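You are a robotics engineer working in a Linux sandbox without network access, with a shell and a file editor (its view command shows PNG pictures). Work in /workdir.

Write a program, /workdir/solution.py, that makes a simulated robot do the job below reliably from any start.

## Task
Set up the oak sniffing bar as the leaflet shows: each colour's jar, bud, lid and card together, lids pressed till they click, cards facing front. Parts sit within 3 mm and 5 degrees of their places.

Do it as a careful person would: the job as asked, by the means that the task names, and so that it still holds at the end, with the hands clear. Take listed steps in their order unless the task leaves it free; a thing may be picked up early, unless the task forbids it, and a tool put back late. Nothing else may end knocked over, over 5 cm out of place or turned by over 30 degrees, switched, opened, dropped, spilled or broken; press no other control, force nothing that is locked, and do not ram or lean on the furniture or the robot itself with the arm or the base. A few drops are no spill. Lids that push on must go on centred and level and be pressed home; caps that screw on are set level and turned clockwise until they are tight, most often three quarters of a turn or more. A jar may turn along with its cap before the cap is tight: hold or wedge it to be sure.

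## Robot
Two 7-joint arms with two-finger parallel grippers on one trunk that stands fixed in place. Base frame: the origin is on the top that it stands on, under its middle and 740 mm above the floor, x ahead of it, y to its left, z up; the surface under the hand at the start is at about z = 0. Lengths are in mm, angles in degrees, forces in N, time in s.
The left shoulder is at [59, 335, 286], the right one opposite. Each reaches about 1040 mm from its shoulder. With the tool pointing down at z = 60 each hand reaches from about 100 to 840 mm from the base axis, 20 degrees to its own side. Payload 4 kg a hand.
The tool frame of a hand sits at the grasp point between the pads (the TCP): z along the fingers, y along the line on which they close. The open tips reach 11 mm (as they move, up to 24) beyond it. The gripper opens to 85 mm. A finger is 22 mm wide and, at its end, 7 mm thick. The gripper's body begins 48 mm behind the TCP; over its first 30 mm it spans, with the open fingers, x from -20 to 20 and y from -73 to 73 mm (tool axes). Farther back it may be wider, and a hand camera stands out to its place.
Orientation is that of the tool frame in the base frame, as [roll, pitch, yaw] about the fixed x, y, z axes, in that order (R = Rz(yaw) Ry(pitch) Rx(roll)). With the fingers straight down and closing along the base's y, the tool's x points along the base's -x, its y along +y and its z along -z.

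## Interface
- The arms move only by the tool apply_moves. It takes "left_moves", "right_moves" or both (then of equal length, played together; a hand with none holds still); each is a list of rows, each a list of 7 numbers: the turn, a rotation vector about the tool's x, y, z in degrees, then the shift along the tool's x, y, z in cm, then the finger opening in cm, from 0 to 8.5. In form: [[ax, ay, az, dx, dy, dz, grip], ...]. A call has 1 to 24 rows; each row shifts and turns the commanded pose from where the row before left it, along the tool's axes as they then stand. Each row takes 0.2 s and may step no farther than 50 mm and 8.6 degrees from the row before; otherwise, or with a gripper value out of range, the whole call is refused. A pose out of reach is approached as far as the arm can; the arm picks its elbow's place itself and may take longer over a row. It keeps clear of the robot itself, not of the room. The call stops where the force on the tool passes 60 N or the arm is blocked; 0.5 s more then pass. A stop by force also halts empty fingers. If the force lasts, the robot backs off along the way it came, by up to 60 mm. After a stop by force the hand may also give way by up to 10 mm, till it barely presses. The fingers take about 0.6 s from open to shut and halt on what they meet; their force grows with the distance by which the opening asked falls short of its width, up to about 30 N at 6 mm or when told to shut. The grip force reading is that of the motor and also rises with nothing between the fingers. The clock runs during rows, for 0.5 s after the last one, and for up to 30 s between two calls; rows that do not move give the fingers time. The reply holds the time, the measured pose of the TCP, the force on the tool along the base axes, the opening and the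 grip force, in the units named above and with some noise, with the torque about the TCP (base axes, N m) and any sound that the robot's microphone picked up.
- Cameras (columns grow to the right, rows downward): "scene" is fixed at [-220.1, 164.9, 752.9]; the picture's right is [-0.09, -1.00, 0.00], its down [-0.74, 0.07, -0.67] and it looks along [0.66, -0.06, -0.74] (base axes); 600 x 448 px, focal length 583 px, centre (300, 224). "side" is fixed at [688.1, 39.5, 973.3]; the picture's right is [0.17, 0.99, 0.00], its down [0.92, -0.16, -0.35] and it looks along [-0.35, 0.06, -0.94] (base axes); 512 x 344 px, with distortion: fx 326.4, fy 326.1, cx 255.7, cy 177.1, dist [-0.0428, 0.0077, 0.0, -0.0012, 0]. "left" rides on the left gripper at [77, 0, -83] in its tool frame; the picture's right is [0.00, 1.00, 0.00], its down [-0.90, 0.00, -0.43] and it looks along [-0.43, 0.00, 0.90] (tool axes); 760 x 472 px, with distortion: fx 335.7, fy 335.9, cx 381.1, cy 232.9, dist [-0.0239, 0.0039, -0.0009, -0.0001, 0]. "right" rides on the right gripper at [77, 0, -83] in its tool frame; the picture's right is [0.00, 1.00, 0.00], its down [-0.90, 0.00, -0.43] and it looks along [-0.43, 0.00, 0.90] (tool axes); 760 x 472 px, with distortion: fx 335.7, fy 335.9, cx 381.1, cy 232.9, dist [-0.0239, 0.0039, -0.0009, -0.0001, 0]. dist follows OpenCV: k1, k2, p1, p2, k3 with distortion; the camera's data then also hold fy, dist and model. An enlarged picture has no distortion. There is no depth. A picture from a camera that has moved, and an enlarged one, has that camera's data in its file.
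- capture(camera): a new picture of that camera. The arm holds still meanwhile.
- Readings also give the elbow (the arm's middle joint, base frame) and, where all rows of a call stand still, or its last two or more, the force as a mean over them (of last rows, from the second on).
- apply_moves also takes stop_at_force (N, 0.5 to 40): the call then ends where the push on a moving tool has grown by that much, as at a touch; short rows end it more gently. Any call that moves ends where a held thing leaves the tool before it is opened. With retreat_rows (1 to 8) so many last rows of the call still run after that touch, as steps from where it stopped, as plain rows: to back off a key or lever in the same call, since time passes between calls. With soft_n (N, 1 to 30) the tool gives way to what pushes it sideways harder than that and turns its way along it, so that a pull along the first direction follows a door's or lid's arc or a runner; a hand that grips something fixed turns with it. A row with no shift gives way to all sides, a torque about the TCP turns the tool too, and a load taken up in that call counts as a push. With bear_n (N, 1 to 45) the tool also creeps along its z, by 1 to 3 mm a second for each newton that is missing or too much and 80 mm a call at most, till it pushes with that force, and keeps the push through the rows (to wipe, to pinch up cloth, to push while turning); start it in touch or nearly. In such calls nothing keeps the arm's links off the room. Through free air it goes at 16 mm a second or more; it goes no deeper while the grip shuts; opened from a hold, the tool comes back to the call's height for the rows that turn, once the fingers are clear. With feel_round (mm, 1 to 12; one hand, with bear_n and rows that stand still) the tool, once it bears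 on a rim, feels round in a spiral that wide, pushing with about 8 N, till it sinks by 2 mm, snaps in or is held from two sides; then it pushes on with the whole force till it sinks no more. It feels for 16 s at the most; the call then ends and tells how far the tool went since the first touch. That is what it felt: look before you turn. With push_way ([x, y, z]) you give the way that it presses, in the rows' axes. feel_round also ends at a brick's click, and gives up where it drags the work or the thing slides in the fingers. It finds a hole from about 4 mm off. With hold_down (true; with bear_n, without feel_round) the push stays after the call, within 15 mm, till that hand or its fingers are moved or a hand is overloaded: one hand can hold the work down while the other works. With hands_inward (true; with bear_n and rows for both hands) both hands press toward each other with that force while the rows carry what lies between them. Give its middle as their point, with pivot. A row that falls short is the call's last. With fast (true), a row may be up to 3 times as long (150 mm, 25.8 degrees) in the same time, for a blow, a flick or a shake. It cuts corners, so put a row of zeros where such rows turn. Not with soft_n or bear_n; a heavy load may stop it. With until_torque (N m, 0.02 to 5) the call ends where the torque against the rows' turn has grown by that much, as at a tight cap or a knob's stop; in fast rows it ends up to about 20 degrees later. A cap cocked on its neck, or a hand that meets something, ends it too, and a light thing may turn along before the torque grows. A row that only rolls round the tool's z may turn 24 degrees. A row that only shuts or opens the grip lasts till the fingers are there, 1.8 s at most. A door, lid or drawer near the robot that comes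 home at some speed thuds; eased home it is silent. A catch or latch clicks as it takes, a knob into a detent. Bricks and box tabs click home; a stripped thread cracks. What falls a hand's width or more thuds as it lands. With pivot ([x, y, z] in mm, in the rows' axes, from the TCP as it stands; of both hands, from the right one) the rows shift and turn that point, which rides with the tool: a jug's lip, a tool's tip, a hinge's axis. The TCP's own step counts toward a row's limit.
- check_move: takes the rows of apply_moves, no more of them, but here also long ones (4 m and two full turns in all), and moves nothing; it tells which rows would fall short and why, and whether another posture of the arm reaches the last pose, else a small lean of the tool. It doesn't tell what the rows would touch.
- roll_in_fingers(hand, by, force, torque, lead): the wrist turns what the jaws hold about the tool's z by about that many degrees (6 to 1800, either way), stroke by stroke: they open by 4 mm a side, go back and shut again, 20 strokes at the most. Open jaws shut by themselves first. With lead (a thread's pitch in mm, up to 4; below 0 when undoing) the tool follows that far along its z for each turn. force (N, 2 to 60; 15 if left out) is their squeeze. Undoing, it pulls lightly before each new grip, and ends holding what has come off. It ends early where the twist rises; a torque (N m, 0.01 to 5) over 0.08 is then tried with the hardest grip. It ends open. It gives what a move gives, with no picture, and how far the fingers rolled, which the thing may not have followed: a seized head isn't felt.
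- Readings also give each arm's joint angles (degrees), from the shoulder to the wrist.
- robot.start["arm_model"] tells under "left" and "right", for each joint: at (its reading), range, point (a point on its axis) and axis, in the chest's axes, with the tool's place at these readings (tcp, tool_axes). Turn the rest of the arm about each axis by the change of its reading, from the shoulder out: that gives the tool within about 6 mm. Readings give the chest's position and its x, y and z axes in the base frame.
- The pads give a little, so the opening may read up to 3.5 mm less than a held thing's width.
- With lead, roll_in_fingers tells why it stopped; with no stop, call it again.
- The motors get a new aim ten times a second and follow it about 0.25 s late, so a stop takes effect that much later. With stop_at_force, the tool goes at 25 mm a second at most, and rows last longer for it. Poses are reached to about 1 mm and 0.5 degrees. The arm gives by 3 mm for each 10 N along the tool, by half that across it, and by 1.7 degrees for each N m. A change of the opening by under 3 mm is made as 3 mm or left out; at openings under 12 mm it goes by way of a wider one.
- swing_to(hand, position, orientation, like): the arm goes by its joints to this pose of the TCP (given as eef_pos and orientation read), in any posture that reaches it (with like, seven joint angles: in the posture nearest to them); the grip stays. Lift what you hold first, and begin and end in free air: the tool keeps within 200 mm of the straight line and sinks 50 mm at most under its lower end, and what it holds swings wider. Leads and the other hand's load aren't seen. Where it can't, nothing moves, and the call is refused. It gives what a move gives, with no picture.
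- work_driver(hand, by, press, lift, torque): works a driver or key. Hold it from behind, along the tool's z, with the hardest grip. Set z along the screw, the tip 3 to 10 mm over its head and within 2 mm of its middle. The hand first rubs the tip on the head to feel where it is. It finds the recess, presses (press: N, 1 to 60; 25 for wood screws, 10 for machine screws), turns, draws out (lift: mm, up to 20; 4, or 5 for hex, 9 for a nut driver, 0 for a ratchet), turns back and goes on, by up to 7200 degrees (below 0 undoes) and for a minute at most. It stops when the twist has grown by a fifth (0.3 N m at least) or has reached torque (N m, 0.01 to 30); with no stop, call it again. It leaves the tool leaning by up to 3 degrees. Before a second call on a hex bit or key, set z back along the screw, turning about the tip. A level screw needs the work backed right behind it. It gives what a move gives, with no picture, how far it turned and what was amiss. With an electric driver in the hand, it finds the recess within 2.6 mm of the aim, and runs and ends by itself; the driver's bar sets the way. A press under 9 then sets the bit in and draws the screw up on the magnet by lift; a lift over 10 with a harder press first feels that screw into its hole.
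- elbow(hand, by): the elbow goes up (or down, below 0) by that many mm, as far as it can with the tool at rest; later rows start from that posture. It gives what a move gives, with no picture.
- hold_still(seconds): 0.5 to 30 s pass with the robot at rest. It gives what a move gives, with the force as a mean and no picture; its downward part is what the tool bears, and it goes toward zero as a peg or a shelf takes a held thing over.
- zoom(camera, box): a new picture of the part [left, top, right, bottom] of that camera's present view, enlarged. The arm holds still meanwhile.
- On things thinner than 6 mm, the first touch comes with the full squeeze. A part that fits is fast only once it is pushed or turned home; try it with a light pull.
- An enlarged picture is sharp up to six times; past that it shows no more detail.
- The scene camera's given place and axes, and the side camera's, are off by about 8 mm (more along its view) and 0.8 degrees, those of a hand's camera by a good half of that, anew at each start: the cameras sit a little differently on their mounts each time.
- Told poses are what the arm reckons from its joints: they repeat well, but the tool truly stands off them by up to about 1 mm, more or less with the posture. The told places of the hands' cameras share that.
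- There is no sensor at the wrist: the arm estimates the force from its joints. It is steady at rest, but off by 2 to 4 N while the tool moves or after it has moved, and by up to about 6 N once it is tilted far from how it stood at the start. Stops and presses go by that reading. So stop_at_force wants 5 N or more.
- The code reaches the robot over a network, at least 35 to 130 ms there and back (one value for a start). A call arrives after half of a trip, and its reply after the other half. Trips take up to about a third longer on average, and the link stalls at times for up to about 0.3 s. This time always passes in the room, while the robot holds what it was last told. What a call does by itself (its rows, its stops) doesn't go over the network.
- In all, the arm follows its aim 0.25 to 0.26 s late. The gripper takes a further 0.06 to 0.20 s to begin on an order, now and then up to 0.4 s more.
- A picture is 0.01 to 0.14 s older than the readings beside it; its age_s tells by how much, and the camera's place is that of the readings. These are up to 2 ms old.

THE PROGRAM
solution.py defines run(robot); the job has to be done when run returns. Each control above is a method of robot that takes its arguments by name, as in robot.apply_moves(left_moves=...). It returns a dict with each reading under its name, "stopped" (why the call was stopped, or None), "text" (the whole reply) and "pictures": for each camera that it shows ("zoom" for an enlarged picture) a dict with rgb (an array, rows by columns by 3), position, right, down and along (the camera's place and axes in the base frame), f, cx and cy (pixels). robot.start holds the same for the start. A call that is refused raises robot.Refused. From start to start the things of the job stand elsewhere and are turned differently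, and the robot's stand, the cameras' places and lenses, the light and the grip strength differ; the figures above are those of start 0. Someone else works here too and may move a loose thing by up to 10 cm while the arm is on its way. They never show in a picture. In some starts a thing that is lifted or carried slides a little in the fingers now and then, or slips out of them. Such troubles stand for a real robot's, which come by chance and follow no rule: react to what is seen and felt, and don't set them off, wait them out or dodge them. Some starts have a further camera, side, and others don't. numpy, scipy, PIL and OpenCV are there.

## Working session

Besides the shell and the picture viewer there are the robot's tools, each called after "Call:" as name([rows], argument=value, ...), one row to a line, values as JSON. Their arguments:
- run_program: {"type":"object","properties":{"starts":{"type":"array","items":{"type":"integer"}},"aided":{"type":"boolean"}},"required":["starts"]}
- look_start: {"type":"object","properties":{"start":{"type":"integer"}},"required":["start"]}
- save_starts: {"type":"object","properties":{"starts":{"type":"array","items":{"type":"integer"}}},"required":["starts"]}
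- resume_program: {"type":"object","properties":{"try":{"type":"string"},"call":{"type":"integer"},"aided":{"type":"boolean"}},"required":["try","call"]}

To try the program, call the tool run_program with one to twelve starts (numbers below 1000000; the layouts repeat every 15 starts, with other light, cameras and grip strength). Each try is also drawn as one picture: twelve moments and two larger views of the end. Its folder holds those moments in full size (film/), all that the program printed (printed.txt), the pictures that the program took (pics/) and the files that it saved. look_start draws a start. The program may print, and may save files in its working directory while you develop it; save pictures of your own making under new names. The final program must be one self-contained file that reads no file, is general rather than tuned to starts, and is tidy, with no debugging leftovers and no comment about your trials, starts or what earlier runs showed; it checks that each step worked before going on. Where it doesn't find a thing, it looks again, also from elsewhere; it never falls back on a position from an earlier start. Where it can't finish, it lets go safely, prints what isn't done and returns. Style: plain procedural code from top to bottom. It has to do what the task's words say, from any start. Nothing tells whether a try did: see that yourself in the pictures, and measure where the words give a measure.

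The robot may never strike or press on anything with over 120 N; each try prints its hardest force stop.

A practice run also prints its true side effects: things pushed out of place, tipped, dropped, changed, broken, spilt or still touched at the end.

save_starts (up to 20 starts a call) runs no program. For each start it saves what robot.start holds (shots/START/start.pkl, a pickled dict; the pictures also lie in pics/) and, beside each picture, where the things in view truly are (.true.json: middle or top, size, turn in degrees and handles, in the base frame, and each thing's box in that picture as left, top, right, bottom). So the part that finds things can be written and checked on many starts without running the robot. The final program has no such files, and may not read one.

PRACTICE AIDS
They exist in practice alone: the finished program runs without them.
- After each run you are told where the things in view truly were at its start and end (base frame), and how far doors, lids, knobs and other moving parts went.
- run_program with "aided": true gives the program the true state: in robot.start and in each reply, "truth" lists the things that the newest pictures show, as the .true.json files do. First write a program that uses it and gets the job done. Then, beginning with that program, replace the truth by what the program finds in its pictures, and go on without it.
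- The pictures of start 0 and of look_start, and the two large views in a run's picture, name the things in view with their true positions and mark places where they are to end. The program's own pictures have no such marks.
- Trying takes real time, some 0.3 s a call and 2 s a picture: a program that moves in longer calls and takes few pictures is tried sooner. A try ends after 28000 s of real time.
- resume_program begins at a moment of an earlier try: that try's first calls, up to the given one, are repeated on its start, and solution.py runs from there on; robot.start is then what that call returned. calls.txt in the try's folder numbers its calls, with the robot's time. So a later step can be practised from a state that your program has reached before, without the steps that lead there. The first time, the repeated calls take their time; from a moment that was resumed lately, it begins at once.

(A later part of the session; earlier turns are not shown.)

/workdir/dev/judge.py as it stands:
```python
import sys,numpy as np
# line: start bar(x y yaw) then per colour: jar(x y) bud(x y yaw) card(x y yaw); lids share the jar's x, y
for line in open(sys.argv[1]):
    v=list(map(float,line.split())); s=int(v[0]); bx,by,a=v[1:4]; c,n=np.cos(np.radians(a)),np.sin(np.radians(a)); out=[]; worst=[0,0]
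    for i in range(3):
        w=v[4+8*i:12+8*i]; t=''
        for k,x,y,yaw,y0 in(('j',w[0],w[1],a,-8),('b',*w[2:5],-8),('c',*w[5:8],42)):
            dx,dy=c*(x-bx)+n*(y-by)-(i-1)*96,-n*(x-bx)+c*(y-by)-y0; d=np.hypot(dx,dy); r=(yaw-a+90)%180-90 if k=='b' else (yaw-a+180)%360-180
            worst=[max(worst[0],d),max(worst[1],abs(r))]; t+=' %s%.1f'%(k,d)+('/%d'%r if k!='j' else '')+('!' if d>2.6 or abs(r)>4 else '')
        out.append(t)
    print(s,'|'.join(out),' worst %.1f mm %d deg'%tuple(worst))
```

Call:
run_program(starts=[150,151,152,153,154,155,156,157,158,159,160,161])

```text
start 150: the program ran to its end; ended at 996 s after 745 calls; force stops 0; side effects: none; picture: runs/120_start150/film.png
truly, at the start (base frame, mm): oak jar bar middle [427.0, 78.0, 14.0], turned -153.0 degrees; green sniffing jar middle [426.0, 439.0, 26.0], turned -171.0 degrees; green bud middle [125.0, 28.0, 14.0], turned -36.0 degrees; green name card middle [247.0, -126.0, 63.0], turned -124.0 degrees; orange sniffing jar middle [540.0, 270.0, 26.0], turned -126.0 degrees; orange bud middle [167.0, 114.0, 14.0], turned -22.0 degrees; orange name card middle [279.0, -147.0, 63.0], turned -124.0 degrees; purple sniffing jar middle [398.0, 336.0, 26.0], turned -161.0 degrees; purple bud middle [146.0, 71.0, 14.0], turned -8.0 degrees; purple name card middle [216.0, -105.0, 63.0], turned -124.0 degrees; green lens lid middle [660.0, 173.0, 8.0], turned -133.0 degrees; orange lens lid middle [514.0, 365.0, 8.0], turned -129.0 degrees; purple lens lid middle [743.0, 212.0, 8.0], turned -165.0 degrees; leaflet middle [572.0, -139.0, 133.0], turned -139.0 degrees; card holder middle [246.0, -125.0, 13.0], turned -124.0 degrees; sample tray middle [146.0,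 71.0, 4.0], turned -116.0 degrees
truly, at the end (base frame, mm): oak jar bar middle [427.0, 78.0, 14.0], turned -153.0 degrees; green sniffing jar middle [510.0, 128.0, 41.0], turned 127.0 degrees; green bud middle [508.0, 128.0, 45.0], turned -153.0 degrees; green name card middle [532.0, 81.0, 73.0], turned -153.0 degrees; orange sniffing jar middle [424.0, 84.0, 41.0], turned 34.0 degrees; orange bud middle [422.0, 85.0, 45.0], turned -152.0 degrees; orange name card middle [447.0, 39.0, 73.0], turned -153.0 degrees; purple sniffing jar middle [338.0, 41.0, 41.0], turned -30.0 degrees; purple bud middle [337.0, 43.0, 45.0], turned -152.0 degrees; purple name card middle [361.0, -5.0, 73.0], turned -153.0 degrees; green lens lid middle [510.0, 128.0, 69.0], turned -32.0 degrees; orange lens lid middle [424.0, 84.0, 69.0], turned 168.0 degrees; purple lens lid middle [338.0, 41.0, 69.0], turned 177.0 degrees

start 151: the program ran to its end; ended at 959 s after 728 calls; force stops 0; side effects: none; picture: runs/120_start151/film.png
truly, at the start (base frame, mm): oak jar bar middle [340.0, -18.0, 14.0], turned -20.0 degrees; green sniffing jar middle [48.0, 102.0, 26.0], turned -55.0 degrees; green bud middle [416.0, -390.0, 14.0], turned 56.0 degrees; green name card middle [544.0, -236.0, 63.0], turned -75.0 degrees; orange sniffing jar middle [146.0, 86.0, 26.0], turned -26.0 degrees; orange bud middle [328.0, -351.0, 14.0], turned 70.0 degrees; orange name card middle [580.0, -227.0, 63.0], turned -75.0 degrees; purple sniffing jar middle [130.0, -114.0, 26.0], turned -61.0 degrees; purple bud middle [372.0, -371.0, 14.0], turned 84.0 degrees; purple name card middle [507.0, -246.0, 63.0], turned -75.0 degrees; green lens lid middle [205.0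, 165.0, 8.0], turned -62.0 degrees; orange lens lid middle [112.0, 182.0, 8.0], turned -45.0 degrees; purple lens lid middle [184.0, 311.0, 8.0], turned -40.0 degrees; leaflet middle [510.0, 179.0, 133.0], turned -50.0 degrees; card holder middle [542.0, -237.0, 13.0], turned -75.0 degrees; sample tray middle [372.0, -371.0, 4.0], turned -24.0 degrees
truly, at the end (base frame, mm): oak jar bar middle [340.0, -18.0, 14.0], turned -20.0 degrees; green sniffing jar middle [246.0, 6.0, 41.0], turned -150.0 degrees; green bud middle [247.0, 6.0, 45.0], turned -18.0 degrees; green name card middle [264.0, 55.0, 73.0], turned -20.0 degrees; orange sniffing jar middle [337.0, -26.0, 41.0], turned -14.0 degrees; orange bud middle [337.0, -26.0, 45.0], turned -20.0 degrees; orange name card middle [356.0, 23.0, 73.0], turned -20.0 degrees; purple sniffing jar middle [429.0, -57.0, 41.0], turned -79.0 degrees; purple bud middle [429.0, -58.0, 45.0], turned -19.0 degrees; purple name card middle [446.0, -9.0, 73.0], turned -20.0 degrees; green lens lid middle [246.0, 6.0, 69.0], turned -81.0 degrees; orange lens lid middle [337.0, -26.0, 69.0], turned 176.0 degrees; purple lens lid middle [429.0, -57.0, 69.0], turned -62.0 degrees
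Trouble with the green bud: it slips out of the fingers

start 152: the program ran to its end; ended at 1085 s after 805 calls; force stops 0; side effects: none; picture: runs/120_start152/film.png
truly, at the start (base frame, mm): oak jar bar middle [354.0, -40.0, 14.0], turned -24.0 degrees; green sniffing jar middle [17.0, 147.0, 26.0], turned -73.0 degrees; green bud middle [490.0, -410.0, 14.0], turned -3.0 degrees; green name card middle [572.0, -171.0, 63.0], turned -51.0 degrees; orange sniffing jar middle [135.0, 88.0, 26.0], turned -44.0 degrees; orange bud middle [477.0, -315.0, 14.0], turned 11.0 degrees; orange name card middle [601.0, -147.0, 63.0], turned -51.0 degrees; purple sniffing jar middle [86.0, -65.0, 26.0], turned -77.0 degrees; purple bud middle [483.0, -362.0, 14.0], turned 25.0 degrees; purple name card middle [542.0, -195.0, 63.0], turned -51.0 degrees; green lens lid middle [215.0, 190.0, 8.0], turned -72.0 degrees; orange lens lid middle [93.0, 190.0, 8.0], turned -38.0 degrees; purple lens lid middle [294.0, 261.0, 8.0], turned -67.0 degrees; leaflet middle [554.0, 116.0, 133.0], turned -44.0 degrees; sample tray middle [483.0, -362.0, 4.0], turned -83.0 degrees; card holder middle [571.0, -172.0, 13.0], turned -51.0 degrees
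truly, at the end (base frame, mm): oak jar bar middle [354.0, -40.0, 14.0], turned -24.0 degrees; green sniffing jar middle [263.0, -8.0, 41.0], turned -48.0 degrees; green bud middle [263.0, -9.0, 45.0], turned -24.0 degrees; green name card middle [285.0, 38.0, 73.0], turned -24.0 degrees; orange sniffing jar middle [351.0, -47.0, 41.0], turned -67.0 degrees; orange bud middle [351.0, -48.0, 45.0], turned -25.0 degrees; orange name card middle [372.0, -1.0, 73.0], turned -24.0 degrees; purple sniffing jar middle [439.0, -87.0, 41.0], turned -146.0 degrees; purple bud middle [439.0, -87.0, 45.0], turned -24.0 degrees; purple name card middle [458.0, -42.0, 73.0], turned -24.0 degrees; green lens lid middle [263.0, -8.0, 69.0], turned -96.0 degrees; orange lens lid middle [351.0, -47.0, 69.0], turned -47.0 degrees; purple lens lid middle [439.0, -87.0, 69.0], turned 180.0 degrees
Trouble with the green bud: it slips out of the fingers

start 153: the program ran to its end; ended at 1180 s after 891 calls; force stops 0; side effects: none; picture: runs/120_start153/film.png
truly, at the start (base frame, mm): oak jar bar middle [302.0, -53.0, 14.0], turned -64.0 degrees; green sniffing jar middle [-6.0, 116.0, 26.0], turned -29.0 degrees; green bud middle [336.0, -415.0, 14.0], turned 14.0 degrees; green name card middle [528.0, -175.0, 63.0], turned -9.0 degrees; orange sniffing jar middle [136.0, 130.0, 26.0], turned -39.0 degrees; orange bud middle [297.0, -327.0, 14.0], turned 28.0 degrees; orange name card middle [534.0, -138.0, 63.0], turned -9.0 degrees; purple sniffing jar middle [93.0, -53.0, 26.0], turned -45.0 degrees; purple bud middle [316.0, -371.0, 14.0], turned 42.0 degrees; purple name card middle [522.0, -213.0, 63.0], turned -9.0 degrees; green lens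 lid middle [297.0, 169.0, 8.0], turned -51.0 degrees; orange lens lid middle [53.0, 188.0, 8.0], turned -53.0 degrees; purple lens lid middle [150.0, 260.0, 8.0], turned -56.0 degrees; leaflet middle [509.0, 195.0, 133.0], turned -49.0 degrees; card holder middle [528.0, -177.0, 13.0], turned -9.0 degrees; sample tray middle [316.0, -371.0, 4.0], turned -66.0 degrees
truly, at the end (base frame, mm): oak jar bar middle [302.0, -53.0, 14.0], turned -64.0 degrees; green sniffing jar middle [253.0, 30.0, 41.0], turned -113.0 degrees; green bud middle [252.0, 29.0, 45.0], turned -63.0 degrees; green name card middle [298.0, 51.0, 73.0], turned -64.0 degrees; orange sniffing jar middle [295.0, -56.0, 41.0], turned -102.0 degrees; orange bud middle [293.0, -57.0, 45.0], turned -63.0 degrees; orange name card middle [341.0, -34.0, 73.0], turned -64.0 degrees; purple sniffing jar middle [338.0, -143.0, 41.0], turned -64.0 degrees; purple bud middle [338.0, -144.0, 45.0], turned -64.0 degrees; purple name card middle [384.0, -120.0, 73.0], turned -64.0 degrees; green lens lid middle [253.0, 30.0, 69.0], turned -55.0 degrees; orange lens lid middle [295.0, -56.0, 69.0], turned -86.0 degrees; purple lens lid middle [338.0, -143.0, 69.0], turned -120.0 degrees
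Trouble with the green jar: it is not seen in its seat
Trouble with the green bud: it slips out of the fingers

start 154: the program ran to its end; ended at 1312 s after 948 calls; force stops 0; side effects: none; picture: runs/120_start154/film.png
truly, at the start (base frame, mm): oak jar bar middle [343.0, -86.0, 14.0], turned -39.0 degrees; green sniffing jar middle [40.0, 129.0, 26.0], turned -5.0 degrees; green bud middle [453.0, -451.0, 14.0], turned 39.0 degrees; green name card middle [514.0, -233.0, 63.0], turned -52.0 degrees; orange sniffing jar middle [195.0, 110.0, 26.0], turned -53.0 degrees; orange bud middle [381.0, -388.0, 14.0], turned 53.0 degrees; orange name card middle [544.0, -210.0, 63.0], turned -52.0 degrees; purple sniffing jar middle [109.0, 2.0, 26.0], turned -68.0 degrees; purple bud middle [417.0, -420.0, 14.0], turned 67.0 degrees; purple name card middle [484.0, -256.0, 63.0], turned -52.0 degrees; green lens lid middle [299.0, 180.0, 8.0], turned -68.0 degrees; orange lens lid middle [129.0, 158.0, 8.0], turned -45.0 degrees; purple lens lid middle [181.0, 226.0, 8.0], turned -70.0 degrees; leaflet middle [602.0, 49.0, 133.0], turned -53.0 degrees; card holder middle [513.0, -234.0, 13.0], turned -52.0 degrees; sample tray middle [417.0, -420.0, 4.0], turned -41.0 degrees
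truly, at the end (base frame, mm): oak jar bar middle [343.0, -86.0, 14.0], turned -39.0 degrees; green sniffing jar middle [263.0, -33.0, 41.0], turned -133.0 degrees; green bud middle [263.0, -34.0, 45.0], turned -38.0 degrees; green name card middle [295.0, 8.0, 73.0], turned -39.0 degrees; orange sniffing jar middle [338.0, -92.0, 41.0], turned -63.0 degrees; orange bud middle [339.0, -92.0, 45.0], turned -39.0 degrees; orange name card middle [369.0, -53.0, 73.0], turned -39.0 degrees; purple sniffing jar middle [414.0, -152.0, 41.0], turned -80.0 degrees; purple bud middle [414.0, -152.0, 45.0], turned -39.0 degrees; purple name card middle [445.0, -113.0, 73.0], turned -39.0 degrees; green lens lid middle [263.0, -33.0, 69.0], turned 10.0 degrees; orange lens lid middle [338.0, -92.0, 69.0], turned 6.0 degrees; purple lens lid middle [414.0, -152.0, 69.0], turned -49.0 degrees
Trouble with the green bud: it slips out of the fingers
Trouble with the green lid: the hand lost its load or was stopped on its way up

start 155: the program ran to its end; ended at 896 s after 627 calls; force stops 0; side effects: none; picture: runs/120_start155/film.png
truly, at the start (base frame, mm): oak jar bar middle [322.0, -47.0, 14.0], turned -56.0 degrees; green sniffing jar middle [20.0, 129.0, 26.0], turned -65.0 degrees; green bud middle [326.0, -326.0, 14.0], turned 74.0 degrees; green name card middle [527.0, -223.0, 63.0], turned -58.0 degrees; orange sniffing jar middle [172.0, 96.0, 26.0], turned -53.0 degrees; orange bud middle [231.0, -316.0, 14.0], turned 88.0 degrees; orange name card middle [560.0, -203.0, 63.0], turned -58.0 degrees; purple sniffing jar middle [72.0, -127.0, 26.0], turned -48.0 degrees; purple bud middle [279.0, -321.0, 14.0], turned 102.0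 degrees; purple name card middle [495.0, -244.0, 63.0], turned -58.0 degrees; green lens lid middle [258.0, 179.0, 8.0], turned -44.0 degrees; orange lens lid middle [86.0, 202.0, 8.0], turned -66.0 degrees; purple lens lid middle [178.0, 244.0, 8.0], turned -28.0 degrees; leaflet middle [606.0, 100.0, 133.0], turned -47.0 degrees; card holder middle [526.0, -224.0, 13.0], turned -58.0 degrees; sample tray middle [279.0, -321.0, 4.0], turned -6.0 degrees
truly, at the end (base frame, mm): oak jar bar middle [322.0, -47.0, 14.0], turned -56.0 degrees; green sniffing jar middle [262.0, 27.0, 41.0], turned -88.0 degrees; green bud middle [262.0, 27.0, 45.0], turned -55.0 degrees; green name card middle [304.0, 57.0, 73.0], turned -56.0 degrees; orange sniffing jar middle [315.0, -51.0, 41.0], turned -78.0 degrees; orange bud middle [314.0, -52.0, 45.0], turned -58.0 degrees; orange name card middle [358.0, -23.0, 73.0], turned -56.0 degrees; purple sniffing jar middle [370.0, -130.0, 41.0], turned -133.0 degrees; purple bud middle [370.0, -130.0, 45.0], turned -57.0 degrees; purple name card middle [412.0, -102.0, 73.0], turned -56.0 degrees; green lens lid middle [262.0, 27.0, 69.0], turned -71.0 degrees; orange lens lid middle [315.0, -51.0, 69.0], turned -121.0 degrees; purple lens lid middle [370.0, -130.0, 69.0], turned -173.0 degrees

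start 156: the program ran to its end; ended at 978 s after 712 calls; force stops 0; side effects: none; picture: runs/120_start156/film.png
truly, at the start (base frame, mm): oak jar bar middle [342.0, -66.0, 14.0], turned -50.0 degrees; green sniffing jar middle [16.0, 133.0, 26.0], turned -60.0 degrees; green bud middle [423.0, -354.0, 14.0], turned 38.0 degrees; green name card middle [567.0, -270.0, 63.0], turned -58.0 degrees; orange sniffing jar middle [141.0, 97.0, 26.0], turned -78.0 degrees; orange bud middle [352.0, -290.0, 14.0], turned 52.0 degrees; orange name card middle [599.0, -249.0, 63.0], turned -58.0 degrees; purple sniffing jar middle [77.0, -125.0, 26.0], turned -6.0 degrees; purple bud middle [387.0, -322.0, 14.0], turned 66.0 degrees; purple name card middle [535.0, -290.0, 63.0], turned -58.0 degrees; green lens lid middle [303.0, 240.0, 8.0], turned -63.0 degrees; orange lens lid middle [213.0, 181.0, 8.0], turned -69.0 degrees; purple lens lid middle [182.0, 319.0, 8.0], turned -29.0 degrees; leaflet middle [550.0, 85.0, 133.0], turned -36.0 degrees; sample tray middle [387.0, -322.0, 4.0], turned -42.0 degrees; card holder middle [566.0, -270.0, 13.0], turned -58.0 degrees
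truly, at the end (base frame, mm): oak jar bar middle [342.0, -66.0, 14.0], turned -50.0 degrees; green sniffing jar middle [274.0, 3.0, 41.0], turned 153.0 degrees; green bud middle [273.0, 2.0, 45.0], turned -50.0 degrees; green name card middle [313.0, 35.0, 73.0], turned -50.0 degrees; orange sniffing jar middle [336.0, -71.0, 41.0], turned -143.0 degrees; orange bud middle [334.0, -72.0, 45.0], turned -50.0 degrees; orange name card middle [375.0, -39.0, 73.0], turned -50.0 degrees; purple sniffing jar middle [398.0, -145.0, 41.0], turned -11.0 degrees; purple bud middle [397.0, -144.0, 45.0], turned -50.0 degrees; purple name card middle [437.0, -112.0, 73.0], turned -50.0 degrees; green lens lid middle [274.0, 3.0, 69.0], turned 112.0 degrees; orange lens lid middle [336.0, -71.0, 69.0], turned -105.0 degrees; purple lens lid middle [398.0, -145.0, 69.0], turned -49.0 degrees
Trouble with the green jar: it has slipped out of the fingers

start 157: the program ran to its end; ended at 999 s after 744 calls; force stops 0; side effects: none; picture: runs/120_start157/film.png
truly, at the start (base frame, mm): oak jar bar middle [442.0, 55.0, 14.0], turned -76.0 degrees; green sniffing jar middle [206.0, 356.0, 26.0], turned -114.0 degrees; green bud middle [259.0, -323.0, 14.0], turned -6.0 degrees; green name card middle [500.0, -216.0, 63.0], turned -76.0 degrees; orange sniffing jar middle [403.0, 293.0, 26.0], turned -96.0 degrees; orange bud middle [252.0, -228.0, 14.0], turned 8.0 degrees; orange name card middle [537.0, -207.0, 63.0], turned -76.0 degrees; purple sniffing jar middle [292.0, 244.0, 26.0], turned -84.0 degrees; purple bud middle [255.0, -275.0, 14.0], turned 22.0 degrees; purple name card middle [463.0, -225.0, 63.0], turned -76.0 degrees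; green lens lid middle [491.0, 287.0, 8.0], turned -85.0 degrees; orange lens lid middle [348.0, 370.0, 8.0], turned -76.0 degrees; purple lens lid middle [552.0, 377.0, 8.0], turned -113.0 degrees; card holder middle [499.0, -216.0, 13.0], turned -76.0 degrees; leaflet middle [695.0, 92.0, 133.0], turned -87.0 degrees; sample tray middle [255.0, -276.0, 4.0], turned -86.0 degrees
truly, at the end (base frame, mm): oak jar bar middle [442.0, 55.0, 14.0], turned -76.0 degrees; green sniffing jar middle [411.0, 146.0, 41.0], turned 130.0 degrees; green bud middle [409.0, 146.0, 45.0], turned -80.0 degrees; green name card middle [461.0, 159.0, 73.0], turned -76.0 degrees; orange sniffing jar middle [435.0, 53.0, 41.0], turned -141.0 degrees; orange bud middle [433.0, 53.0, 45.0], turned -77.0 degrees; orange name card middle [484.0, 66.0, 73.0], turned -76.0 degrees; purple sniffing jar middle [458.0, -41.0, 41.0], turned 113.0 degrees; purple bud middle [457.0, -41.0, 45.0], turned -78.0 degrees; purple name card middle [508.0, -28.0, 73.0], turned -76.0 degrees; green lens lid middle [411.0, 146.0, 69.0], turned -116.0 degrees; orange lens lid middle [435.0, 53.0, 69.0], turned -123.0 degrees; purple lens lid middle [458.0, -41.0, 69.0], turned -85.0 degrees; stock carton middle [400.0, -670.0, 45.0], turned -93.0 degrees
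Trouble with the green jar: it is not seen in its seat

start 158: the program ran to its end; ended at 895 s after 664 calls; force stops 0; side effects: none; picture: runs/120_start158/film.png
truly, at the start (base frame, mm): oak jar bar middle [292.0, -77.0, 14.0], turned -37.0 degrees; green sniffing jar middle [2.0, 148.0, 26.0], turned -65.0 degrees; green bud middle [388.0, -388.0, 14.0], turned 32.0 degrees; green name card middle [525.0, -196.0, 63.0], turned -51.0 degrees; orange sniffing jar middle [144.0, 124.0, 26.0], turned -32.0 degrees; orange bud middle [324.0, -317.0, 14.0], turned 46.0 degrees; orange name card middle [554.0, -172.0, 63.0], turned -51.0 degrees; purple sniffing jar middle [37.0, -88.0, 26.0], turned -38.0 degrees; purple bud middle [356.0, -353.0, 14.0], turned 60.0 degrees; purple name card middle [495.0, -219.0, 63.0], turned -51.0 degrees; green lens lid middle [234.0, 192.0, 8.0], turned -53.0 degrees; orange lens lid middle [64.0, 91.0, 8.0], turned -52.0 degrees; purple lens lid middle [75.0, 203.0, 8.0], turned -27.0 degrees; leaflet middle [520.0, 172.0, 133.0], turned -51.0 degrees; card holder middle [524.0, -196.0, 13.0], turned -51.0 degrees; sample tray middle [356.0, -353.0, 4.0], turned -48.0 degrees
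truly, at the end (base frame, mm): oak jar bar middle [292.0, -77.0, 14.0], turned -37.0 degrees; green sniffing jar middle [211.0, -26.0, 41.0], turned -83.0 degrees; green bud middle [211.0, -28.0, 45.0], turned -37.0 degrees; green name card middle [242.0, 15.0, 73.0], turned -37.0 degrees; orange sniffing jar middle [288.0, -83.0, 41.0], turned -70.0 degrees; orange bud middle [287.0, -83.0, 45.0], turned -36.0 degrees; orange name card middle [318.0, -42.0, 73.0], turned -37.0 degrees; purple sniffing jar middle [364.0, -141.0, 41.0], turned -90.0 degrees; purple bud middle [365.0, -141.0, 45.0], turned -37.0 degrees; purple name card middle [395.0, -100.0, 73.0], turned -37.0 degrees; green lens lid middle [211.0, -26.0, 69.0], turned -75.0 degrees; orange lens lid middle [288.0, -83.0, 69.0], turned 30.0 degrees; purple lens lid middle [364.0, -141.0, 69.0], turned -109.0 degrees

start 159: the program ran to its end; ended at 2253 s after 1377 calls; force stops 0; side effects: none; picture: runs/120_start159/film.png
truly, at the start (base frame, mm): oak jar bar middle [360.0, -47.0, 14.0], turned -48.0 degrees; green sniffing jar middle [54.0, 110.0, 26.0], turned -51.0 degrees; green bud middle [476.0, -345.0, 14.0], turned 47.0 degrees; green name card middle [560.0, -210.0, 63.0], turned -51.0 degrees; orange sniffing jar middle [179.0, 91.0, 26.0], turned -41.0 degrees; orange bud middle [395.0, -293.0, 14.0], turned 61.0 degrees; orange name card middle [589.0, -186.0, 63.0], turned -51.0 degrees; purple sniffing jar middle [134.0, -54.0, 26.0], turned -52.0 degrees; purple bud middle [436.0, -319.0, 14.0], turned 75.0 degrees; purple name card middle [530.0, -234.0, 63.0], turned -51.0 degrees; green lens lid middle [247.0, 203.0, 8.0], turned -49.0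 degrees; orange lens lid middle [123.0, 156.0, 8.0], turned -65.0 degrees; purple lens lid middle [191.0, 319.0, 8.0], turned -23.0 degrees; leaflet middle [550.0, 138.0, 133.0], turned -49.0 degrees; sample tray middle [435.0, -319.0, 4.0], turned -33.0 degrees; card holder middle [559.0, -211.0, 13.0], turned -51.0 degrees
truly, at the end (base frame, mm): oak jar bar middle [360.0, -47.0, 14.0], turned -48.0 degrees; green sniffing jar middle [288.0, 18.0, 41.0], turned 9.0 degrees; green bud middle [289.0, 17.0, 45.0], turned -48.0 degrees; green name card middle [327.0, 53.0, 73.0], turned -48.0 degrees; orange sniffing jar middle [354.0, -52.0, 41.0], turned -87.0 degrees; orange bud middle [354.0, -52.0, 45.0], turned -47.0 degrees; orange name card middle [581.0, -174.0, 56.0], turned -51.0 degrees; purple sniffing jar middle [419.0, -123.0, 41.0], turned -114.0 degrees; purple bud middle [419.0, -124.0, 45.0], turned -48.0 degrees; purple name card middle [456.0, -88.0, 73.0], turned -48.0 degrees; green lens lid middle [288.0, 18.0, 69.0], turned -67.0 degrees; orange lens lid middle [354.0, -52.0, 69.0], turned -83.0 degrees; purple lens lid middle [419.0, -123.0, 69.0], turned -73.0 degrees
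Trouble with the green bud: it slips out of the fingers
Trouble with the purple lid: stopped in row 9 (right hand): the held thing left the tool; the commanded pose is now the measured one
Trouble with the orange card: it does not go in
Trouble with the orange card: no view shows the cards
Trouble with the orange card: no view shows the cards
Trouble with the orange card: no view shows the cards
Trouble with the orange card: no view shows the cards
Not done: the orange card is not set in

start 160: the program ran to its end; ended at 1057 s after 762 calls; force stops 0; side effects: none; picture: runs/120_start160/film.png
truly, at the start (base frame, mm): oak jar bar middle [359.0, -45.0, 14.0], turned -31.0 degrees; green sniffing jar middle [-19.0, 131.0, 26.0], turned -64.0 degrees; green bud middle [320.0, -353.0, 14.0], turned 28.0 degrees; green name card middle [573.0, -264.0, 63.0], turned -50.0 degrees; orange sniffing jar middle [157.0, 79.0, 26.0], turned -41.0 degrees; orange bud middle [260.0, -278.0, 14.0], turned 42.0 degrees; orange name card middle [602.0, -239.0, 63.0], turned -50.0 degrees; purple sniffing jar middle [121.0, -120.0, 26.0], turned -25.0 degrees; purple bud middle [290.0, -316.0, 14.0], turned 56.0 degrees; purple name card middle [544.0, -288.0, 63.0], turned -50.0 degrees; green lens lid middle [225.0, 128.0, 8.0], turned -56.0 degrees; orange lens lid middle [69.0, 187.0, 8.0], turned -73.0 degrees; purple lens lid middle [311.0, 246.0, 8.0], turned -66.0 degrees; leaflet middle [555.0, 82.0, 133.0], turned -45.0 degrees; sample tray middle [290.0, -316.0, 4.0], turned -52.0 degrees; card holder middle [572.0, -264.0, 13.0], turned -50.0 degrees
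truly, at the end (base frame, mm): oak jar bar middle [359.0, -45.0, 14.0], turned -31.0 degrees; green sniffing jar middle [272.0, -3.0, 41.0], turned 145.0 degrees; green bud middle [273.0, -4.0, 45.0], turned -32.0 degrees; green name card middle [298.0, 41.0, 73.0], turned -31.0 degrees; orange sniffing jar middle [355.0, -52.0, 41.0], turned -56.0 degrees; orange bud middle [355.0, -52.0, 45.0], turned -31.0 degrees; orange name card middle [381.0, -8.0, 73.0], turned -31.0 degrees; purple sniffing jar middle [437.0, -101.0, 41.0], turned -27.0 degrees; purple bud middle [436.0, -101.0, 45.0], turned -32.0 degrees; purple name card middle [464.0, -57.0, 73.0], turned -31.0 degrees; green lens lid middle [272.0, -3.0, 69.0], turned -72.0 degrees; orange lens lid middle [355.0, -52.0, 69.0], turned 122.0 degrees; purple lens lid middle [437.0, -101.0, 69.0], turned -96.0 degrees
Trouble with the green card: stopped in row 1 (right hand): the held thing left the tool; the commanded pose is now the measured one

start 161: the program ran to its end; ended at 805 s after 577 calls; force stops 0; side effects: none; picture: runs/120_start161/film.png
truly, at the start (base frame, mm): oak jar bar middle [350.0, -74.0, 14.0], turned -51.0 degrees; green sniffing jar middle [78.0, 55.0, 26.0], turned -20.0 degrees; green bud middle [479.0, -392.0, 14.0], turned 8.0 degrees; green name card middle [539.0, -210.0, 63.0], turned -46.0 degrees; orange sniffing jar middle [199.0, 56.0, 26.0], turned -47.0 degrees; orange bud middle [449.0, -300.0, 14.0], turned 22.0 degrees; orange name card middle [566.0, -183.0, 63.0], turned -46.0 degrees; purple sniffing jar middle [107.0, -86.0, 26.0], turned -36.0 degrees; purple bud middle [464.0, -346.0, 14.0], turned 36.0 degrees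; purple name card middle [511.0, -237.0, 63.0], turned -46.0 degrees; green lens lid middle [295.0, 169.0, 8.0], turned -64.0 degrees; orange lens lid middle [126.0, 166.0, 8.0], turned -46.0 degrees; purple lens lid middle [201.0, 246.0, 8.0], turned -23.0 degrees; leaflet middle [576.0, 22.0, 133.0], turned -38.0 degrees; sample tray middle [463.0, -346.0, 4.0], turned -72.0 degrees; card holder middle [538.0, -211.0, 13.0], turned -46.0 degrees
truly, at the end (base frame, mm): oak jar bar middle [350.0, -74.0, 14.0], turned -51.0 degrees; green sniffing jar middle [284.0, -3.0, 41.0], turned -71.0 degrees; green bud middle [284.0, -4.0, 45.0], turned -50.0 degrees; green name card middle [323.0, 28.0, 73.0], turned -52.0 degrees; orange sniffing jar middle [343.0, -78.0, 41.0], turned 8.0 degrees; orange bud middle [342.0, -78.0, 45.0], turned -51.0 degrees; orange name card middle [384.0, -46.0, 73.0], turned -51.0 degrees; purple sniffing jar middle [404.0, -153.0, 41.0], turned 155.0 degrees; purple bud middle [404.0, -155.0, 45.0], turned -51.0 degrees; purple name card middle [443.0, -121.0, 73.0], turned -51.0 degrees; green lens lid middle [284.0, -3.0, 69.0], turned -130.0 degrees; orange lens lid middle [343.0, -78.0, 69.0], turned -97.0 degrees; purple lens lid middle [404.0, -153.0, 69.0], turned -58.0 degrees
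Trouble with the green bud: it slips out of the fingers
```

```bash
cd /workdir; cp solution.py dev/sol_120.py; mkdir -p dev/old12; cp dev/p[1-4]*.py dev/old12; cat > dev/e120.txt <<'E'
150 427 78 -153 510 128 508 128 -153 532 81 -153 424 84 422 85 -152 447 39 -153 338 41 337 43 -152 361 -5 -153
151 340 -18 -20 246 6 247 6 -18 264 55 -20 337 -26 337 -26 -20 356 23 -20 429 -57 429 -58 -19 446 -9 -20
152 354 -40 -24 263 -8 263 -9 -24 285 38 -24 351 -47 351 -48 -25 372 -1 -24 439 -87 439 -87 -24 458 -42 -24
153 302 -53 -64 253 30 252 29 -63 298 51 -64 295 -56 293 -57 -63 341 -34 -64 338 -143 338 -144 -64 384 -120 -64
154 343 -86 -39 263 -33 263 -34 -38 295 8 -39 338 -92 339 -92 -39 369 -53 -39 414 -152 414 -152 -39 445 -113 -39
155 322 -47 -56 262 27 262 27 -55 304 57 -56 315 -51 314 -52 -58 358 -23 -56 370 -130 370 -130 -57 412 -102 -56
156 342 -66 -50 274 3 273 2 -50 313 35 -50 336 -71 334 -72 -50 375 -39 -50 398 -145 397 -144 -50 437 -112 -50
157 442 55 -76 411 146 409 146 -80 461 159 -76 435 53 433 53 -77 484 66 -76 458 -41 457 -41 -78 508 -28 -76
158 292 -77 -37 211 -26 211 -28 -37 242 15 -37 288 -83 287 -83 -36 318 -42 -37 364 -141 365 -141 -37 395 -100 -37
160 359 -45 -31 272 -3 273 -4 -32 298 41 -31 355 -52 355 -52 -31 381 -8 -31 437 -101 436 -101 -32 464 -57 -31
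161 350 -74 -51 284 -3 284 -4 -50 323 28 -52 343 -78 342 -78 -51 384 -46 -51 404 -153 404 -155 -51 443 -121 -51
E
python3 dev/judge.py dev/e120.txt; ls runs/120_start159/pics | grep png | tr '\n' ' ' | sed 's/_right.png/r/g;s/_left.png/l/g;s/_zoom.png/z/g' | cut -c1-2500
```

```text
150  j1.3 b1.2/0 c3.2/0!| j1.3 b1.4/1 c1.8/0| j0.6 b1.7/1 c2.0/0  worst 3.2 mm 1 deg
151  j1.7 b1.3/2 c0.7/0| j0.5 b0.5/0 c2.2/0| j2.0 b1.6/1 c2.8/0!  worst 2.8 mm 2 deg
152  j0.3 b0.7/0 c1.7/0| j0.4 b0.7/-1 c1.1/0| j0.8 b0.8/0 c1.5/0  worst 1.7 mm 1 deg
153  j0.4 b1.1/1 c0.8/0| j0.5 b1.9/1 c1.4/0| j1.1 b1.6/0 c2.3/0  worst 2.3 mm 1 deg
154  j1.3 b2.2/1 c1.0/0| j0.2 b1.1/0 c0.6/0| j1.6 b1.6/0 c1.2/0  worst 2.2 mm 1 deg
155  j1.2 b1.2/1 c1.3/0| j0.6 b1.5/-2 c1.3/0| j1.4 b1.4/-1 c1.9/0  worst 1.9 mm 2 deg
156  j0.6 b1.2/0 c0.7/0| j0.2 b2.1/0 c0.8/0| j0.5 b0.9/0 c1.2/0  worst 2.1 mm 0 deg
157  j0.2 b2.0/-4 c1.6/0| j0.8 b1.2/-1 c1.5/0| j1.1 b1.0/-2 c2.0/0  worst 2.0 mm 4 deg
158  j0.6 b2.4/0 c1.6/0| j0.9 b0.4/1 c1.6/0| j0.2 b1.2/0 c1.6/0  worst 2.4 mm 1 deg
160  j0.8 b1.6/-1 c0.7/0| j0.2 b0.2/0 c1.1/0| j0.3 b1.2/-1 c1.8/0  worst 1.8 mm 1 deg
161  j1.6 b0.8/1 c1.2/-1| j1.3 b2.1/0 c2.1/0| j0.7 b1.4/0 c1.2/0  worst 2.1 mm 1 deg
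000l 000r 000_scene.png 000_side.png 011r 016r 023l 029l 033l 038l 041l 045l 049l 052l 056l 060l 068r 073r 076r 080r 083r 087r 090r 094r 098r 1000l 1004l 1009r 1014r 1019r 1022r 1026r 102r 1032l 1036l 1041r 1044r 1047r 104r 1050r 1055r 1058r 1062r 1065r 1068r 1071r 1075r 1079r 1085l 1089l 1094r 1097r 1102r 1106r 1109r 1113r 1117r 111r 1120r 1126l 1136l 1142r 1146r 1149r 114r 1153r 1156r 1159r 1162r 1166r 1172l 1176l 1180l 1184l 1188l 1193r 1197r 119r 1204l 1207l 1211l 1216r 1219r 1222r 1226r 122r 1230r 1234r 1240l 1244l 1249r 1253r 1256r 1259r 1263r 126r 1273r 1279l 1289l 1292l 1296l 1301r 1305r 1310r 1313r 1318r 1323l 1327l 1332r 1335r 1338r 133r 1342r 1352r 1356r 1360r 1367l 1377l 137r 1380l 1385l 1388l 1390l 1396l 1402l 1408l 1414l 1417l 1425l 1429l 142r 1440l 1444l 145r 147r 154r 160r 165r 169r 170z 174r 176r 210r 213r 217r 221r 228r 235r 254r 257r 265r 268r 269z 272r 276r 290r 292r 303r 307r 308z 311r 313r 329r 335r 343r 347r 348z 358r 359z 363r 364z 375r 376z 380r 381z 394r 395z 398r 400z 403r 405r 413r 415r 419r 423r 432r 435r 445r 450r 454r 457r 466r 468r 481r 484r 488r 491r 502r 507l 511l 514l 524l 531r 535r 538r 541r 544r 579l 585l 591l 597l 600l 609l 612l 620l 622l 629l 635l 637l 645l 649l 661l 664l 666l 673l 676l 678l 684l 690l 699l 705l 709l 712l 715l 719l 725l 731l 738l 742l 744l 760r 763r 767r 773l 777l 780l 785l 788l 791l 795l 798l 801l 805l 809l 814r 819r 822r 825r 829r 832r 835r 839r 842r 848l 859l 862l 866l 871r 875r 880r 883r 887r 894l 898l 903r 906r 909r 912r 916r 919r 923r 926r 930r 933r 937r 941r 947l 951l 956r 960r 963r 966r 970r 974r 978r 981r 987l 997l 
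```

View /workdir/runs/120_start159/film.png

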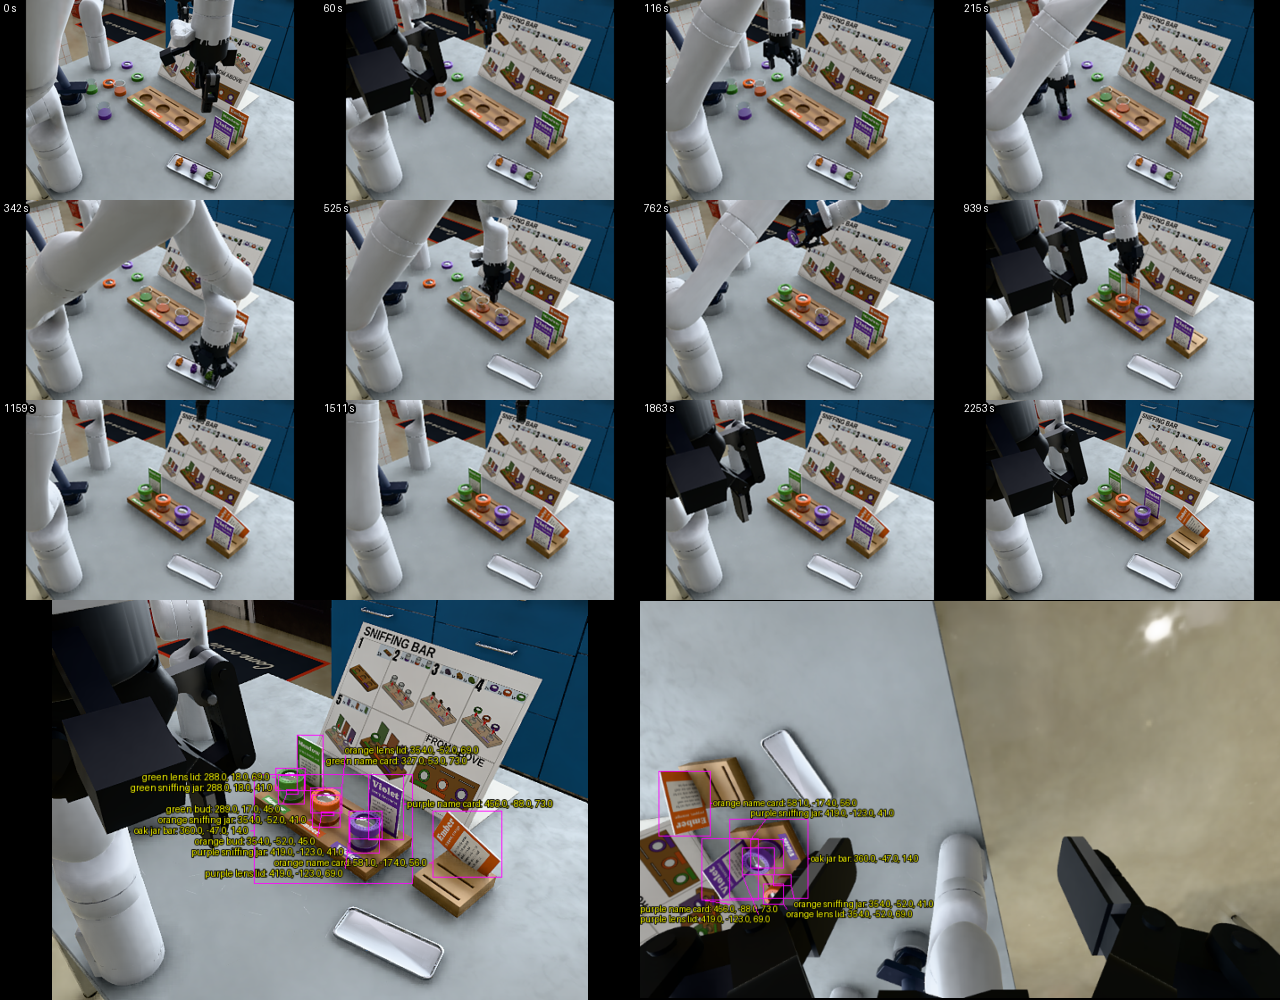

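```bash
cd /workdir && cmp solution.py dev/sol_120.py && wc -l solution.py && ls dev/p*.py && tail -30 runs/120_start159/printed.txt
```

```text
1537 solution.py
dev/p1_head.py
dev/p2_move.py
dev/p3a_view.py
dev/p3b_find.py
dev/p3c_fit.py
dev/p3d_look.py
dev/p4_steps.py
dev/pinches.py
Trouble with the green bud: it slips out of the fingers
Trouble with the purple lid: stopped in row 9 (right hand): the held thing left the tool; the commanded pose is now the measured one
Trouble with the orange card: it does not go in
Trouble with the orange card: no view shows the cards
Trouble with the orange card: no view shows the cards
Trouble with the orange card: no view shows the cards
Trouble with the orange card: no view shows the cards
Not done: the orange card is not set in
```

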